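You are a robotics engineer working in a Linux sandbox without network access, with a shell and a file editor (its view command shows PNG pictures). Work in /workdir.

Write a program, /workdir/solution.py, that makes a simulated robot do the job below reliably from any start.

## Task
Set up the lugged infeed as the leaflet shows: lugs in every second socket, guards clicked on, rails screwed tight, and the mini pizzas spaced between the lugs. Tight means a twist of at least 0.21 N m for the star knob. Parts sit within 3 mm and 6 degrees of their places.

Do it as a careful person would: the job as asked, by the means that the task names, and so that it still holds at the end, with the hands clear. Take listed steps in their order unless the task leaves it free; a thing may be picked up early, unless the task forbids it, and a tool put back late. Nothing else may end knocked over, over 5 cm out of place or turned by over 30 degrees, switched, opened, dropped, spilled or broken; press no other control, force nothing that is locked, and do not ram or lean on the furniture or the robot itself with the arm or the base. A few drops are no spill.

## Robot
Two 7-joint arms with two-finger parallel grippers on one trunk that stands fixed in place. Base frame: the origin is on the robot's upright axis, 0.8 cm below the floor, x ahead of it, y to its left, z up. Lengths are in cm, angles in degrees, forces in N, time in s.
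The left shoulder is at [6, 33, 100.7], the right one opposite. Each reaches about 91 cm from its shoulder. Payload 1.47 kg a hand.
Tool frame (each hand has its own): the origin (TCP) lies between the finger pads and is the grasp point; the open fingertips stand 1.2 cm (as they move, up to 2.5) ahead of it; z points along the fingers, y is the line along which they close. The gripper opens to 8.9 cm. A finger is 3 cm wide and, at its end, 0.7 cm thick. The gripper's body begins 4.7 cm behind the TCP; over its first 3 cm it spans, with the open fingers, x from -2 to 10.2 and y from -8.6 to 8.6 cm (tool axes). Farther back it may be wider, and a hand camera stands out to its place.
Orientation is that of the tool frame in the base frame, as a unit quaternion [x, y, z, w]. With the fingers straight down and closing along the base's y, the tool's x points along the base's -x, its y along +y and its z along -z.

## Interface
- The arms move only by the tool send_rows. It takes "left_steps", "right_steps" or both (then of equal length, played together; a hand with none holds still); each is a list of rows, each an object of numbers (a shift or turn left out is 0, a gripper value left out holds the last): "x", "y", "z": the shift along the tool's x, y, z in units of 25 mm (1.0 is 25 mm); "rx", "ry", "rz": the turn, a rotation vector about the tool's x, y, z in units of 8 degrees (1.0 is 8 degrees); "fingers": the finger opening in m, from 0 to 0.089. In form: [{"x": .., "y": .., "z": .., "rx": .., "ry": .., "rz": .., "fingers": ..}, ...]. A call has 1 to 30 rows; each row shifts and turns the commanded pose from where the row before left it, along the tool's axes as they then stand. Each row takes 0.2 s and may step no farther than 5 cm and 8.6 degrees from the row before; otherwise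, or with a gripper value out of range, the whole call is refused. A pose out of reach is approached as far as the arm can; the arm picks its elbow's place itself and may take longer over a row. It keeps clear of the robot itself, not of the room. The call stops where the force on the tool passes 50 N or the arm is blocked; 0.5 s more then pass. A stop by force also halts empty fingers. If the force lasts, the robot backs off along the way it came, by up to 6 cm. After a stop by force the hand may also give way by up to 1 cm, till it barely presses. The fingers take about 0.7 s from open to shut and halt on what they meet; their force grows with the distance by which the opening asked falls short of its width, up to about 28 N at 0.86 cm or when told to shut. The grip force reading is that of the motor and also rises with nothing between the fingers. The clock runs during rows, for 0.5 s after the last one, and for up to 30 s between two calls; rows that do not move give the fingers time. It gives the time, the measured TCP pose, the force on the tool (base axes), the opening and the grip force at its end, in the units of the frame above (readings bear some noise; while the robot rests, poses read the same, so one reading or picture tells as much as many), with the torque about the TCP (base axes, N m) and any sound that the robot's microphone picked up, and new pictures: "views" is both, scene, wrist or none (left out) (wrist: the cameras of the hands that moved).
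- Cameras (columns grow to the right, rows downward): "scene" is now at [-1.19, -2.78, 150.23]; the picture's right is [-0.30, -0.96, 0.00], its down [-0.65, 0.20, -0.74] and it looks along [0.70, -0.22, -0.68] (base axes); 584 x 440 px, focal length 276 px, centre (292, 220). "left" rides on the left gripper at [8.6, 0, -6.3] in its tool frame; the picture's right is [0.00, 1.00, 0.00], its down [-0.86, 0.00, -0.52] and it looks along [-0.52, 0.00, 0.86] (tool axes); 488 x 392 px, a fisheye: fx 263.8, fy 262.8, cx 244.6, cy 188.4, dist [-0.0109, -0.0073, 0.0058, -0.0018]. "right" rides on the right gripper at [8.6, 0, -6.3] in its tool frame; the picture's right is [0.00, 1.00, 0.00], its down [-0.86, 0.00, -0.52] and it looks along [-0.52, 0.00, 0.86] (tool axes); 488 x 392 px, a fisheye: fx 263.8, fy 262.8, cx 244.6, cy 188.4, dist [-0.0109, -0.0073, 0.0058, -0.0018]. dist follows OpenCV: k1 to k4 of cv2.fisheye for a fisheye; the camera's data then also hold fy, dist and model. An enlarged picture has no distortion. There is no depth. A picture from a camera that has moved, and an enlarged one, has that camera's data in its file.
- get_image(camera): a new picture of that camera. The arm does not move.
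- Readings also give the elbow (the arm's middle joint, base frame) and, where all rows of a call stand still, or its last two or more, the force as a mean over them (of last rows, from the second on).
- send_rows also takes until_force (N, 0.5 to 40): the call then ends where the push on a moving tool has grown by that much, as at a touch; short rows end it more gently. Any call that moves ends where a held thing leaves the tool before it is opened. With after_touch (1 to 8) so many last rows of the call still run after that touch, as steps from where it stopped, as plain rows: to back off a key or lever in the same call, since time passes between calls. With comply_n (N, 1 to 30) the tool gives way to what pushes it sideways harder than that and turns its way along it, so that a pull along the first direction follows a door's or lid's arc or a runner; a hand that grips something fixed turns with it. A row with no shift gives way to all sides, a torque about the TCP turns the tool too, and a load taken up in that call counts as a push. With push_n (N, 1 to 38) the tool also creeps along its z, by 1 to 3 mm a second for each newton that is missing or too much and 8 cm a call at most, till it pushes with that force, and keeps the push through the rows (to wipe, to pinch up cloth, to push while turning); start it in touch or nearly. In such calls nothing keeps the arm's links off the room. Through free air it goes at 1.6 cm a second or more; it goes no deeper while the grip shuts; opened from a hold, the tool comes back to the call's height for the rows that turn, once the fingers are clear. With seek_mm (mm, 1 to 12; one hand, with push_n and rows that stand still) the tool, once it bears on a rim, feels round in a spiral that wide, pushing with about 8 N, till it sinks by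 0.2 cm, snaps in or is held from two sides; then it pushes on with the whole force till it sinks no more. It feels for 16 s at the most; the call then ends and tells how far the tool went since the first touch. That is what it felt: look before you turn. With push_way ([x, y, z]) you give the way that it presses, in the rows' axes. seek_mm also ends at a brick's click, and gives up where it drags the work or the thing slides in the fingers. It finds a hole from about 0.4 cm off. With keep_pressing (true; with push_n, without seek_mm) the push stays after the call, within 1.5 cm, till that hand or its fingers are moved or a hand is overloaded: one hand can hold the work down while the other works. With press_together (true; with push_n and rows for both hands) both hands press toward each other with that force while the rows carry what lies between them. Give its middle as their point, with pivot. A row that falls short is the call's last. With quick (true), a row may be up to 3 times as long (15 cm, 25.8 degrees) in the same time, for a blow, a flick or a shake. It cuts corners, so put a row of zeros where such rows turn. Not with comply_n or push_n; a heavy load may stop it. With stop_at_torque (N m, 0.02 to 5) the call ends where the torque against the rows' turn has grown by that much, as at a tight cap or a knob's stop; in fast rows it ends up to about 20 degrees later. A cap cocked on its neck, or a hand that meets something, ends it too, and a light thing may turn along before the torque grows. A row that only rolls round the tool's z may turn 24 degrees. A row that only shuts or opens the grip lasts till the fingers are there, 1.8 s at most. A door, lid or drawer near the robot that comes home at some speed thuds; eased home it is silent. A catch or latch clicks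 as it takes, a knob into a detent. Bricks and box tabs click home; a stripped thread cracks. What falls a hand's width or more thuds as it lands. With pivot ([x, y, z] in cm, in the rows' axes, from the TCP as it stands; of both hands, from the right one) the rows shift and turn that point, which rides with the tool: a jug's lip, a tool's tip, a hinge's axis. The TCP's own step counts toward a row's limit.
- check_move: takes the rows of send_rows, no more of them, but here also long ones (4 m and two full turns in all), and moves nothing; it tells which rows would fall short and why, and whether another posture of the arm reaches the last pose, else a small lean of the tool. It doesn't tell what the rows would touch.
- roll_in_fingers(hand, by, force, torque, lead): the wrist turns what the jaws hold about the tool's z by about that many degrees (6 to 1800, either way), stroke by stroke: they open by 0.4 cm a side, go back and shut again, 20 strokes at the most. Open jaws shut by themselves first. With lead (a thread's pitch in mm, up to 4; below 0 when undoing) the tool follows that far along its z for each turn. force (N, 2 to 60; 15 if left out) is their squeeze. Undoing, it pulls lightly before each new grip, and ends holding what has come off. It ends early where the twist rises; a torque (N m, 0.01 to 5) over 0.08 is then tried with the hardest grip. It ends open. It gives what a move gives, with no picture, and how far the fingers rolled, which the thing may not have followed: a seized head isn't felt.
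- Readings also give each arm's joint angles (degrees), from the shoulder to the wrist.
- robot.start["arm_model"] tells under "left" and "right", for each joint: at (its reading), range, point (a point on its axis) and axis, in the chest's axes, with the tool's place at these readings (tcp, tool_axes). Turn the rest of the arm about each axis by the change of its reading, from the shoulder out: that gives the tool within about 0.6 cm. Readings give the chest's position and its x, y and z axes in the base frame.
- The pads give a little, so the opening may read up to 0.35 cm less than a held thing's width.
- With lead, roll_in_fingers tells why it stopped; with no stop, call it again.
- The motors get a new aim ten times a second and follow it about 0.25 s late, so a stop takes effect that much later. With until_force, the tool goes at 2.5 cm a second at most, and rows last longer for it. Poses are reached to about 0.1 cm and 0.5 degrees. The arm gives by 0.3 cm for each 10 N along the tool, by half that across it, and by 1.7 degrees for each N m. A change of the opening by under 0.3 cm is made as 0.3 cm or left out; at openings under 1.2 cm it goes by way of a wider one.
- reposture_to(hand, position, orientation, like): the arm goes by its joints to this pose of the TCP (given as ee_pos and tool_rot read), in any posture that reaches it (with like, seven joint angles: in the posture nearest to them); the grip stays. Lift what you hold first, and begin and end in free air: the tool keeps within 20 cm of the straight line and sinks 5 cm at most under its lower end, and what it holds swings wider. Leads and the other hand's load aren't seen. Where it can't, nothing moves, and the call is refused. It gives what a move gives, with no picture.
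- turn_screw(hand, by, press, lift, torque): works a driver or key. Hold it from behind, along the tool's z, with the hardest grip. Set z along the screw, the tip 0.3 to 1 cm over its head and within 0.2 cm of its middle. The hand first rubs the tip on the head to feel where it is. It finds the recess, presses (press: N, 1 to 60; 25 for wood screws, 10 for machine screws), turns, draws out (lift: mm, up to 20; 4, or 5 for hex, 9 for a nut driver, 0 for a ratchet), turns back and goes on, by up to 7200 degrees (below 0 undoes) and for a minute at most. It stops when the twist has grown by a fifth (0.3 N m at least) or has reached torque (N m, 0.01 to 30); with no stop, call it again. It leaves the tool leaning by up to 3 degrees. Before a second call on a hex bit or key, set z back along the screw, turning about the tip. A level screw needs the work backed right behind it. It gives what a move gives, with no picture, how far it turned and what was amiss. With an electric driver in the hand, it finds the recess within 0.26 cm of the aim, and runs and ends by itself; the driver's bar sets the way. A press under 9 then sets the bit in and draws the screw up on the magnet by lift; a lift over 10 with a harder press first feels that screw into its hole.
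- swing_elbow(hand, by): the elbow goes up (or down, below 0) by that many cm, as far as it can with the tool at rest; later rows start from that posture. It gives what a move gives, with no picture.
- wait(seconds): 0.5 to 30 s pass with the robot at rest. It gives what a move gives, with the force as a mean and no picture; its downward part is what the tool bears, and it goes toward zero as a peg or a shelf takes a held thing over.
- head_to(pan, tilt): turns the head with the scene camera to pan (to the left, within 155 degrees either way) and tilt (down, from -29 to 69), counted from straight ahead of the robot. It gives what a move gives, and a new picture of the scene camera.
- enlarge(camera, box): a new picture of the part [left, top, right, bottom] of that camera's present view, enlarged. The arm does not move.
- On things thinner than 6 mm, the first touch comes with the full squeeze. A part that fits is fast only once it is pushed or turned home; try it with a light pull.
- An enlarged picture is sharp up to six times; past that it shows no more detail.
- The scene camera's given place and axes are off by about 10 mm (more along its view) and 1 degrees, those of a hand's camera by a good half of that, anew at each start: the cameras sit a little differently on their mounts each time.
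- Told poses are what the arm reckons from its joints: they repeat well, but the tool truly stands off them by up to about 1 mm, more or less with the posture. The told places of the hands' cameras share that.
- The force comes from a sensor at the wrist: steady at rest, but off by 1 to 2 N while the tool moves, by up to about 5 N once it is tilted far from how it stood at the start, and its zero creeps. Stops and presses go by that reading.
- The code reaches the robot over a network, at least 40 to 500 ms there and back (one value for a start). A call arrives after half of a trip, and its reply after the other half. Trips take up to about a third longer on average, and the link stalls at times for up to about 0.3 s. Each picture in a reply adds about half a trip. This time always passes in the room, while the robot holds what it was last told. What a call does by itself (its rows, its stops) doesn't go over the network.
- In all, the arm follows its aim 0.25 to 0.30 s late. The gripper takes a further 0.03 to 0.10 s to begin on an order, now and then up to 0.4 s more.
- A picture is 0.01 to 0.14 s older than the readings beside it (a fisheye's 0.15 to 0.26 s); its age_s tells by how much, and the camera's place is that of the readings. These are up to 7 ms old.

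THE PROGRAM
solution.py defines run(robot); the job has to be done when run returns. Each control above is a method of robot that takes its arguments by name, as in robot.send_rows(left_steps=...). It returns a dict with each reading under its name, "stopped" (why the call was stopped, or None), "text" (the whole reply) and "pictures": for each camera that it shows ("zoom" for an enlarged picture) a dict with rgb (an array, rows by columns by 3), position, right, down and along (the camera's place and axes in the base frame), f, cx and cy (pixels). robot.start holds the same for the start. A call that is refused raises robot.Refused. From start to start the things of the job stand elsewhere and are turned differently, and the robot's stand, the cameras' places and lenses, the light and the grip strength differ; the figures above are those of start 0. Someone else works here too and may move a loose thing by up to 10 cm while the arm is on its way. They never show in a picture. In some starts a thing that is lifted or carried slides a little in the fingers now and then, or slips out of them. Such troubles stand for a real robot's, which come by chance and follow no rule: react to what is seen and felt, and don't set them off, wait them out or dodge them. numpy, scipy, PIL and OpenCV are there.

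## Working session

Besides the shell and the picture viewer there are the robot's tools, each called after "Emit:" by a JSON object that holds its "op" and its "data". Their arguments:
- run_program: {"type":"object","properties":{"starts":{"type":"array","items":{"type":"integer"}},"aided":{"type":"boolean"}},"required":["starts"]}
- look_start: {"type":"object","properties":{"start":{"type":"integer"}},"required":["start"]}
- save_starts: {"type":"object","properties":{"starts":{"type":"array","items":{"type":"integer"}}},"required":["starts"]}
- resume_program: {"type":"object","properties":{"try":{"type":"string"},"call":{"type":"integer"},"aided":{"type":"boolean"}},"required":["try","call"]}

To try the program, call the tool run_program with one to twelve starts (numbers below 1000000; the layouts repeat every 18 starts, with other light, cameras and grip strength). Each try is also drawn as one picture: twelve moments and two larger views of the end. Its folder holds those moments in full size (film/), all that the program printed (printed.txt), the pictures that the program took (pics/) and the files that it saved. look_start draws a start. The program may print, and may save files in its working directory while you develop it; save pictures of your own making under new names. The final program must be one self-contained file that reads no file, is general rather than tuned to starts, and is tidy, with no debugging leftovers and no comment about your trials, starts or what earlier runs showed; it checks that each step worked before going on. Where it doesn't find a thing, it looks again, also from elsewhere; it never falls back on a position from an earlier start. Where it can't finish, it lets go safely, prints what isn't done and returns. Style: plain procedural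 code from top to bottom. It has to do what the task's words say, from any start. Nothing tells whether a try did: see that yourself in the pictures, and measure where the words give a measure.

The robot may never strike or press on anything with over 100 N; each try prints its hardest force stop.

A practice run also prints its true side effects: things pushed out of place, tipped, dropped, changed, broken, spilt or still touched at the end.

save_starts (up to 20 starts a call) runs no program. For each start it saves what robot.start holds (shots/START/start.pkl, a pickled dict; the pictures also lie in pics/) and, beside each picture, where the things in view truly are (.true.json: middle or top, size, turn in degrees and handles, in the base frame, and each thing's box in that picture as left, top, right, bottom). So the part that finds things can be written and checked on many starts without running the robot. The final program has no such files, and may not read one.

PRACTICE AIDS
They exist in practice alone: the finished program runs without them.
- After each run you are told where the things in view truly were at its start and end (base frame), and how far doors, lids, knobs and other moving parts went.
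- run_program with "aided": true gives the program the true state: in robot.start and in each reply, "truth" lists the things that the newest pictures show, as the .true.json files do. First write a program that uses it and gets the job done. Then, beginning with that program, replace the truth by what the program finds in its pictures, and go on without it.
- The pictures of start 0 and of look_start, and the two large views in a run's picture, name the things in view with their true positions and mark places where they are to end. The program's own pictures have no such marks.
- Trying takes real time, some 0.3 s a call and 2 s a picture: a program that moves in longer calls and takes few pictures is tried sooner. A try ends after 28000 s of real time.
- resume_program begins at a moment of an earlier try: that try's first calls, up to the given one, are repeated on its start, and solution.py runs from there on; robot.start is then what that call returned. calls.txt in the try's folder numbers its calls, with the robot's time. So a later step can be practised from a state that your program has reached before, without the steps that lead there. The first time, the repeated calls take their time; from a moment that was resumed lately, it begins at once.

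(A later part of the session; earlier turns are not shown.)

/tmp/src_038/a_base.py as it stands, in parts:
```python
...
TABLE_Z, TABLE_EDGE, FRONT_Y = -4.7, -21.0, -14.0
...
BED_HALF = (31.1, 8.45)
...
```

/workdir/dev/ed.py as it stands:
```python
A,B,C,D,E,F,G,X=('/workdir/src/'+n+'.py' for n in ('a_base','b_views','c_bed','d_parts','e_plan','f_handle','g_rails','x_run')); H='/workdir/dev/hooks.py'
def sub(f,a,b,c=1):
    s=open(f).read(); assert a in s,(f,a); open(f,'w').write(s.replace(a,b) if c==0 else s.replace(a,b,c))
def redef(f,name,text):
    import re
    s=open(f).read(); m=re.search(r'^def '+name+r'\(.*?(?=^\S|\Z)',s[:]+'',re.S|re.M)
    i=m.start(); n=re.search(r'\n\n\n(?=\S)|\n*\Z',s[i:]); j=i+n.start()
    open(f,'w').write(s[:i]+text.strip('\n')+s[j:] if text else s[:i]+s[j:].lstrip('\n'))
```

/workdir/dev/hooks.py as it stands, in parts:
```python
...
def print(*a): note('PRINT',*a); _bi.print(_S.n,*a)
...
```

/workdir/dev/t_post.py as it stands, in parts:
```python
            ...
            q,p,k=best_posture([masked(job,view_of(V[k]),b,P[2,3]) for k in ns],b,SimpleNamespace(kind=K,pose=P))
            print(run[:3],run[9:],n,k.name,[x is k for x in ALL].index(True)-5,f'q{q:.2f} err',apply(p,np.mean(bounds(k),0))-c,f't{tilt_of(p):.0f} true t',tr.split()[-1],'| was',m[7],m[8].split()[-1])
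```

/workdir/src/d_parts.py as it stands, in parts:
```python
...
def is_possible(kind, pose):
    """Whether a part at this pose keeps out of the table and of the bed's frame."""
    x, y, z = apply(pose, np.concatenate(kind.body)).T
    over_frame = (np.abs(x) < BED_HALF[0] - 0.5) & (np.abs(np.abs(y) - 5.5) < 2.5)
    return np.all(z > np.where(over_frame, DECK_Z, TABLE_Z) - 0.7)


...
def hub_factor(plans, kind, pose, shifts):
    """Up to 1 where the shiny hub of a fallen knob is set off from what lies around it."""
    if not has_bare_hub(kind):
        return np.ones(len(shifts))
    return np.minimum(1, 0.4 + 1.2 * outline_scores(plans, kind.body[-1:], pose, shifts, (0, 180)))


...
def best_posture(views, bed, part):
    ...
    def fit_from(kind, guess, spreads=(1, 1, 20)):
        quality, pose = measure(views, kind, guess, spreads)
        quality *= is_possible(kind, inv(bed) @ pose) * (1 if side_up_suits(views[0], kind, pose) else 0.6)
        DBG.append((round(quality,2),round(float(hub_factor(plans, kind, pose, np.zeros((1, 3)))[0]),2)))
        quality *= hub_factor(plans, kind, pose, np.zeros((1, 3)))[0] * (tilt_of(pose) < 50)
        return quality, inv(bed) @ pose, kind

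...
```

```bash
cd /workdir && cat > /tmp/e.py <<'P'
exec(open('/workdir/dev/ed.py').read())
sub(D,'''        DBG.append((round(quality,2),round(float(hub_factor(plans, kind, pose, np.zeros((1, 3)))[0]),2)))
''','')
sub(D,'(np.abs(np.abs(y) - 5.5) < 2.5)','(np.abs(y) > 3) & (np.abs(y) < BED_HALF[1] - 0.25)')
sub(D,'DECK_Z, TABLE_Z) - 0.7)','DECK_Z, TABLE_Z) - 0.55)')
P
python3 /tmp/e.py; sed -i "s/ALL\].index(True)-5/ALL].index(True)-4/" dev/t_post.py; export OMP_NUM_THREADS=1; (timeout 560 python3 dev/t_post.py 'lug|guard|pizza' 038_start7{2,3,4,5} > /tmp/a.txt & timeout 560 python3 dev/t_post.py 'lug|guard|pizza' 038_start7{7,8,9} 038_start80 > /tmp/b.txt; wait); cat /tmp/a.txt /tmp/b.txt
```

```text
038 72 139 lug -4 q0.93 err [ 0.01 -0.19  0.7 ] t0 true t 0 | was 0.93 t0.0),lug
038 72 165 lug 0 q0.91 err [-0.04 -0.18  0.01] t0 true t 90 | was 0.91 t0.0),lug#0
038 72 175 lug -4 q0.93 err [ 0.01 -0.19  0.7 ] t0 true t 0 | was 0.93 t0.0),lug
038 72 224 lug 0 q1.00 err [-0.02 -0.18  0.01] t0 true t 90 | was 1.00 t0.0),lug#0
038 72 360 lug -4 q0.90 err [-0.04 -0.11  0.7 ] t0 true t 0 | was 0.90 t0.0),lug
038 72 400 lug 0 q1.00 err [-0.01 -0.23  0.01] t0 true t 90 | was 1.00 t0.0),lug#0
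038 72 481 guard -3 q0.99 err [-0.09 -0.11  0.01] t0 true t 0 | was 0.99 t0.0),guard
038 72 534 guard -3 q1.00 err [ 0.05 -0.18  0.01] t0 true t 0 | was 1.00 t0.0),guard
038 72 1757 pizza -1 q1.00 err [-0.12 -0.08  0.06] t0 true t 0 | was 1.00 t0.0),pizza
038 73 139 lug -4 q0.92 err [ 0.14 -0.01  0.68] t2 true t 0 | was 0.93 t1.8),lug
038 73 169 lug 1 q0.98 err [ 0.11  0.01 -0.05] t0 true t 90 | was 0.98 t0.0),lug#1
038 73 197 lug 0 q0.94 err [ 0.07  0.09 -0.05] t0 true t 90 | was 0.94 t0.0),lug#0
038 73 409 guard -3 q0.99 err [ 0.09 -0.04 -0.05] t0 true t 0 | was 0.99 t0.0),guard
038 73 437 guard -3 q0.99 err [ 0.08 -0.04 -0.05] t0 true t 0 | was 0.99 t0.0),guard
038 73 462 guard -3 q0.98 err [ 0.08  0.05 -0.05] t0 true t 0 | was 0.98 t0.0),guard
038 73 487 guard -3 q0.99 err [ 0.12  0.09 -0.07] t15 true t 15 | was 0.99 t14.7),guard
038 73 1689 pizza -1 q1.00 err [ 0.08 -0.03  0.1 ] t0 true t 0 | was 1.00 t0.0),pizza
038 73 1715 pizza -1 q1.00 err [ 0.07 -0.05  0.1 ] t0 true t 0 | was 1.00 t0.0),pizza
038 74 179 lug 0 q0.88 err [ 0.08 -0.01  0.13] t0 true t 90 | was 0.88 t0.0),lug#0
038 74 212 lug -4 q0.78 err [0.06 0.01 0.82] t0 true t 0 | was 0.78 t0.0),lug
038 74 240 lug 0 q0.82 err [0.12 0.01 0.13] t0 true t 90 | was 0.82 t0.0),lug#0
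038 74 341 lug 0 q0.83 err [ 0.05 -0.04  0.13] t0 true t 90 | was 0.83 t0.0),lug#0
038 74 473 guard 2 q0.96 err [ 0.09 -0.04  0.02] t40 true t 129 | was 0.80 t40.1),guard#2
038 74 543 guard -3 q0.97 err [0.05 0.   0.03] t4 true t 0 | was 0.98 t3.3),guard
038 74 2030 pizza -1 q1.00 err [ 0.07 -0.02  0.18] t0 true t 0 | was 1.00 t0.0),pizza
038 74 2056 pizza -1 q1.00 err [ 0.1  -0.03  0.14] t28 true t 26 | was 0.99 t14.5),pizza
038 75 142 lug -4 q0.92 err [-0.23 -0.19  0.78] t0 true t 0 | was 0.92 t0.0),lug
038 75 151 lug -4 q0.88 err [-0.19 -0.21  0.78] t0 true t 0 | was 0.88 t0.0),lug
038 75 196 lug 0 q0.96 err [-0.12 -0.07  0.19] t0 true t 90 | was 0.96 t0.0),lug#0
038 75 263 lug 0 q0.84 err [-0.15 -0.16  0.09] t0 true t 90 | was 0.85 t0.0),lug#0
038 75 483 guard -3 q1.00 err [-0.08 -0.18  0.09] t0 true t 0 | was 0.98 t0.0),guard
038 75 3894 pizza -1 q1.00 err [-0.17 -0.01  0.14] t42 true t 40 | was 1.00 t41.2),pizza
038 75 3975 pizza -1 q1.00 err [-0.24  0.    0.02] t41 true t 41 | was 1.00 t41.3),pizza
038 75 4104 pizza -1 q1.00 err [-0.18 -0.02  0.14] t0 true t 0 | was 1.00 t0.0),pizza
038 77 136 lug 0 q0.98 err [-0.04 -0.06  0.1 ] t5 true t 90 | was 0.98 t5.1),lug#0
038 77 238 lug -4 q0.98 err [-0.01 -0.11  0.74] t0 true t 0 | was 0.91 t0.4),lug
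038 77 282 lug -4 q0.92 err [-0.03 -0.11  0.71] t0 true t 0 | was 0.92 t0.0),lug
038 77 344 lug -4 q0.91 err [ 0.02 -0.11  0.71] t0 true t 0 | was 0.91 t0.0),lug
038 77 390 guard -3 q1.00 err [-0.02 -0.07  0.02] t0 true t 0 | was 1.00 t0.0),guard
038 77 1314 pizza -1 q1.00 err [ 0.04 -0.13  0.17] t0 true t 0 | was 1.00 t0.0),pizza
038 77 1339 pizza -1 q1.00 err [-0.   -0.07  0.17] t0 true t 0 | was 1.00 t0.0),pizza
038 77 1406 pizza -1 q1.00 err [ 0.05 -0.1   0.17] t0 true t 0 | was 1.00 t0.0),pizza
038 77 1452 pizza -1 q1.00 err [ 0.01 -0.11  0.17] t0 true t 0 | was 1.00 t0.0),pizza
038 77 1500 pizza -1 q1.00 err [ 0.04 -0.15  0.17] t0 true t 0 | was 1.00 t0.0),pizza
038 78 145 lug 0 q0.93 err [ 0.06 -0.01  0.01] t0 true t 90 | was 0.93 t0.0),lug#0
038 78 170 lug 0 q1.00 err [0.05 0.02 0.01] t0 true t 90 | was 1.00 t0.0),lug#0
038 78 195 lug 0 q0.99 err [0.1  0.03 0.01] t0 true t 90 | was 0.99 t0.0),lug#0
038 78 401 guard -3 q0.88 err [ 0.08 -0.13  0.01] t0 true t 0 | was 0.88 t0.0),guard
038 78 427 guard -3 q0.98 err [ 0.1  -0.01  0.01] t0 true t 0 | was 0.97 t0.0),guard
038 78 1842 pizza -1 q1.00 err [ 0.03 -0.01  0.16] t0 true t 0 | was 1.00 t0.0),pizza
038 78 1912 pizza -1 q1.00 err [ 0.07 -0.12  0.16] t0 true t 0 | was 1.00 t0.0),pizza
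038 79 163 lug 1 q0.96 err [ 0.03 -0.02  0.02] t0 true t 90 | was 0.96 t0.0),lug#1
038 79 188 lug 0 q0.92 err [-0.07  0.04  0.02] t0 true t 94 | was 0.92 t0.0),lug#0
038 79 235 lug 0 q0.92 err [ 0.03 -0.02  0.02] t0 true t 95 | was 0.92 t0.0),lug#0
038 79 470 guard -3 q1.00 err [-0.04  0.07 -0.07] t39 true t 38 | was 0.99 t38.9),guard
038 79 498 guard -3 q0.98 err [-0.02 -0.03  0.02] t0 true t 0 | was 0.98 t0.0),guard
038 79 1699 pizza -1 q1.00 err [-0.07  0.08  0.27] t0 true t 14 | was 1.00 t0.0),pizza
038 79 1725 pizza -1 q1.00 err [-0.04  0.01  0.07] t0 true t 0 | was 1.00 t0.0),pizza
038 80 215 lug 0 q0.98 err [-0.2  -0.11 -0.02] t0 true t 90 | was 0.98 t0.0),lug#0
038 80 284 lug 0 q1.00 err [-0.01 -0.01 -0.02] t0 true t 90 | was 1.00 t0.0),lug#0
038 80 310 lug 0 q1.00 err [-0.08  0.01 -0.02] t0 true t 90 | was 1.00 t0.0),lug#0
038 80 336 lug 0 q0.99 err [-0.1  -0.   -0.02] t0 true t 90 | was 0.99 t0.0),lug#0
038 80 358 lug 0 q0.97 err [-0.07  0.01 -0.02] t0 true t 90 | was 0.97 t0.0),lug#0
038 80 503 guard -3 q0.86 err [-0.12 -0.   -0.02] t0 true t 0 | was 0.86 t0.0),guard
038 80 530 guard -3 q0.95 err [-0.1   0.02 -0.02] t0 true t 0 | was 0.95 t0.0),guard
038 80 1761 pizza -1 q1.00 err [-0.05 -0.04  0.13] t0 true t 0 | was 1.00 t0.0),pizza
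038 80 1814 pizza -1 q1.00 err [0.06 0.01 0.13] t0 true t 0 | was 1.00 t0.0),pizza
038 80 1969 pizza -1 q1.00 err [-0.06 -0.02  0.13] t0 true t 0 | was 1.00 t0.0),pizza
```

```bash
cd /workdir && python3 - <<'P'
import glob,re
R=[]
for f in glob.glob('runs/034*/log.txt')+glob.glob('runs/038*/log.txt')+glob.glob('runs/033*/log.txt'):
    for l in open(f):
        m=re.search(r' go \w+ .* at\((\S+),(\S+),(\S+) y\S+ t([\d.]+)\)',l)
        if m and float(m[4])<132: R.append((int(float(m[4])),round(float(m[1])/5)*5,round(float(m[2])/5)*5,round(float(m[3]))))
print(sorted(set(R)))
P
dev/L 038_start73 1660 1760 210 | grep -v "note_parts\| q \|look_down\|route\|inspect\|examine"; grep -n "hover_over\|viewpoint" src/*.py
```

```text
[(114, -5, 25, 8), (115, 15, 25, 8), (116, 25, 30, 8), (118, 15, 30, 8), (120, 15, 30, 8), (122, 15, 25, 8), (127, 10, 25, 8)]
1660 3964 let_go right 5.90 -> None at(-10.03,-13.95,2.02 y135.2 t179.5) F[-0.11 0.8 2.1 ] T[-0.11 -0.02 0.01] w5.87 g0.0 J[ 22 37 19 94 -14 52 2]
1661 3964 now pizza(-10.00,-13.96,-4.70 y45.2 t0.0)
1661 3964 true [-10.12 -14. -3.85] 240.7 0
1661 3964 > pick . left pizza(-10.00,-13.96,-4.70 y45.2 t0.0) grasp(0.00,0.00,2.50 y15.0 t180.0) 
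1669 3978 now pizza(-10.01,-13.99,-4.70 y45.2 t0.0)
1669 3978 true [-10.06 -13.94 -3.89] 240.5 0
1671 3983 close_on left 4.65 4.65 -> None at(-9.97,-14.01,-2.07 y60.4 t179.7) F[-0.3 -0.3 0.8] T[-0.03 -0.09 -0.03] w4.77 g2.6 J[ 30 31 1 109 -1 40 2]
1671 3983 pick -> (0.01,0.00,2.63 y15.2 t179.7) 
1671 3983 > put . left pizza(-10.01,-13.99,-4.70 y45.2 t0.0) (0.01,0.00,2.63 y15.2 t179.7) leg[left c23 grasp(0.00,0.00,2.50 y15.0 t180.0) end(-20.00,0.00,0.30 y75.0 t0.0) True 0] 
1673 3988 STOP stopped in row 1: FORCED the held thing left the tool
1674 3989 PRINT Trying again, since the part is not in the fingers.
1676 3992 let_go left 7.75 -> None at(-9.98,-14.07,4.82 y75.1 t179.7) F[-0.3 -0.3 -1.3] T[-0.01 -0.06 -0.04] w7.75 g0.1 J[ 32 24 -1 107 1 49 16]
1689 4010 best_posture list3 (66.95,-5.79,79.39 y-90.5 t0.0) pizza(-10.08,-14.01,-4.70 y0.0 t0.0)?1.00 -> (1.00,(-10.04,-14.03,-4.70 y0.0 t0.0),pizza) 
1689 4010 now pizza(-10.04,-14.03,-4.70 y0.0 t0.0)
1689 4010 true [-10.12 -14. -3.85] 242.7 0
1689 4010 > pick . left pizza(-10.04,-14.03,-4.70 y0.0 t0.0) grasp(0.00,0.00,2.50 y60.0 t180.0) 
1694 4021 now pizza(-10.03,-14.02,-4.70 y0.0 t0.0)
1694 4021 true [-10.06 -13.94 -3.89] 242.5 0
1696 4027 close_on left 4.65 4.65 -> None at(-10.04,-14.03,-2.06 y59.9 t179.9) F[-0.99 -1.01 1.7 ] T[-0.02 -0.08 -0.04] w4.67 g2.5 J[ 31 31 1 109 -1 40 1]
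1696 4027 pick -> (0.01,0.00,2.64 y59.9 t179.9) 
1696 4027 > put . left pizza(-10.03,-14.02,-4.70 y0.0 t0.0) (0.01,0.00,2.64 y59.9 t179.9) leg[left c23 grasp(0.00,0.00,2.50 y60.0 t180.0) end(-20.00,0.00,0.30 y30.0 t0.0) True 0] 
1698 4032 STOP stopped in row 13: FORCED the held thing left the tool
1699 4034 PRINT Trying again, since the part is not in the fingers.
1701 4037 let_go left 7.83 -> None at(-19.97,-10.50,8.07 y90.1 t180.0) F[-0.4 -0.2 -1.4] T[-0.01 -0.1 -0.04] w7.85 g0.1 J[ 26 19 -7 108 3 53 18]
1715 4056 best_posture list3 (66.95,-5.79,79.39 y-90.5 t0.0) pizza(-20.01,-12.31,-4.70 y0.0 t0.0)?1.00 -> (1.00,(-19.97,-12.36,-4.70 y0.0 t0.0),pizza) 
1715 4056 now pizza(-19.97,-12.36,-4.70 y0.0 t0.0)
1715 4056 true [-20.04 -12.31 -3.85] -86.3 0
1715 4056 > pick . left pizza(-19.97,-12.36,-4.70 y0.0 t0.0) grasp(0.00,0.00,2.50 y90.0 t180.0) 
1720 4067 now pizza(-19.95,-12.24,-4.70 y0.0 t0.0)
1720 4067 true [-19.97 -12.24 -3.89] -86.5 0
1722 4072 close_on left 4.65 4.65 -> None at(-19.94,-12.22,-2.05 y89.9 t179.9) F[-0.3 -0.2 0.9] T[-0.03 -0.05 -0.05] w4.77 g3.1 J[ 26 27 -5 116 4 37 18]
1722 4072 pick -> (-0.03,0.00,2.65 y89.9 t179.9) 
1722 4072 > put . left pizza(-19.95,-12.24,-4.70 y0.0 t0.0) (-0.03,0.00,2.65 y89.9 t179.9) leg[left c31 grasp(0.00,0.00,2.50 y90.0 t180.0) end(-20.00,0.00,0.30 y0.0 t0.0) True 0] 
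1723 4075 STOP stopped in row 6 (left hand): the held thing left the tool; the commanded pose is now the measured one
1724 4076 PRINT Trying again, since the part is not in the fingers.
1726 4079 let_go left 5.84 -> None at(-19.98,-12.22,4.90 y89.9 t179.9) F[-0.3 -0.2 -1.3] T[-0.02 -0.08 -0.03] w5.83 g0.0 J[ 26 19 -6 114 2 47 18]
1739 4096 best_posture list3 (66.95,-5.79,79.39 y-90.5 t0.0) pizza(-19.99,-12.28,-4.70 y0.0 t0.0)?1.00 -> (1.00,(-19.95,-12.31,-4.70 y0.0 t0.0),pizza) 
1739 4096 now pizza(-19.95,-12.31,-4.70 y0.0 t0.0)
1739 4096 true [-20.04 -12.31 -3.85] -80.3 0
1739 4096 > pick . left pizza(-19.95,-12.31,-4.70 y0.0 t0.0) grasp(0.00,0.00,2.50 y105.0 t180.0) 
1746 4109 now pizza(-19.97,-12.21,-4.70 y0.0 t0.0)
1746 4109 true [-19.97 -12.24 -3.89] -80.5 0
1748 4114 close_on left 4.65 4.65 -> None at(-19.92,-12.22,-2.11 y105.2 t179.5) F[-0.3 -0.2 1. ] T[-0.02 -0.07 -0.03] w4.77 g2.6 J[ 24 27 -3 116 2 37 34]
1748 4114 pick -> (-0.00,0.00,2.59 y105.2 t179.5) 
1748 4114 > put . left pizza(-19.97,-12.21,-4.70 y0.0 t0.0) (-0.00,0.00,2.59 y105.2 t179.5) leg[left c25 grasp(0.00,0.00,2.50 y105.0 t180.0) end(-20.00,0.00,0.30 y-15.0 t0.0) True 0] 
1751 4122 carried (-20.05,-0.04,3.39 y-14.9 t0.1)
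1754 4127 STOP stopped in row 6 (left hand): the held thing left the tool; the commanded pose is now the measured one
1756 4130 lower left (67.14,14.21,82.28 y-0.5 t180.0) 3 0.10 -> -0.04 at(-20.07,0.00,2.85 y90.3 t179.7) F[ 0.01 -0.7 1.1 ] T[-0.04 -0.04 -0.04] w4.77 g2.2 J[18 42 -1 81 1 57 16]
1758 4133 let_go left 5.90 -> None at(-20.05,-0.06,6.78 y90.3 t179.7) F[-0.2 -0. -1.4] T[-0.04 -0.06 -0.04] w5.93 g0.0 J[18 39 -1 79 1 62 16]
src/c_bed.py:89:def viewpoint(arm, place, height, turn=0, tilt=20, back=0):
src/c_bed.py:126:        go(arm, viewpoint(arm, (x, 0, 0), height, tilt=28), FULL_OPENING)
src/c_bed.py:141:        go(arm, viewpoint(arm, (x, 0, 0), 16, turn, tilt, back), FULL_OPENING)
src/d_parts.py:242:def hover_over(arm, place, height, tilt=25):
src/d_parts.py:245:        go(arm, viewpoint(arm, place, height, tilt=tilt), FULL_OPENING)
src/d_parts.py:250:    hover_over(arm, (x, y, 0), 25 if on_bed(frame((x, y, 0))) else 22)
src/d_parts.py:367:        hover_over(arm, (*part.pose[:2, 3] + aside, 0), 17)
src/f_handle.py:9:            hover_over(arm, part.pose[:3, 3] * (1, 1.2, 0), 17)
src/g_rails.py:36:        hover_over(arm, (*spot, 0), 19, tilt=45)
src/g_rails.py:80:    hover_over(arm, rail.pose[:3, 3], 25)
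```

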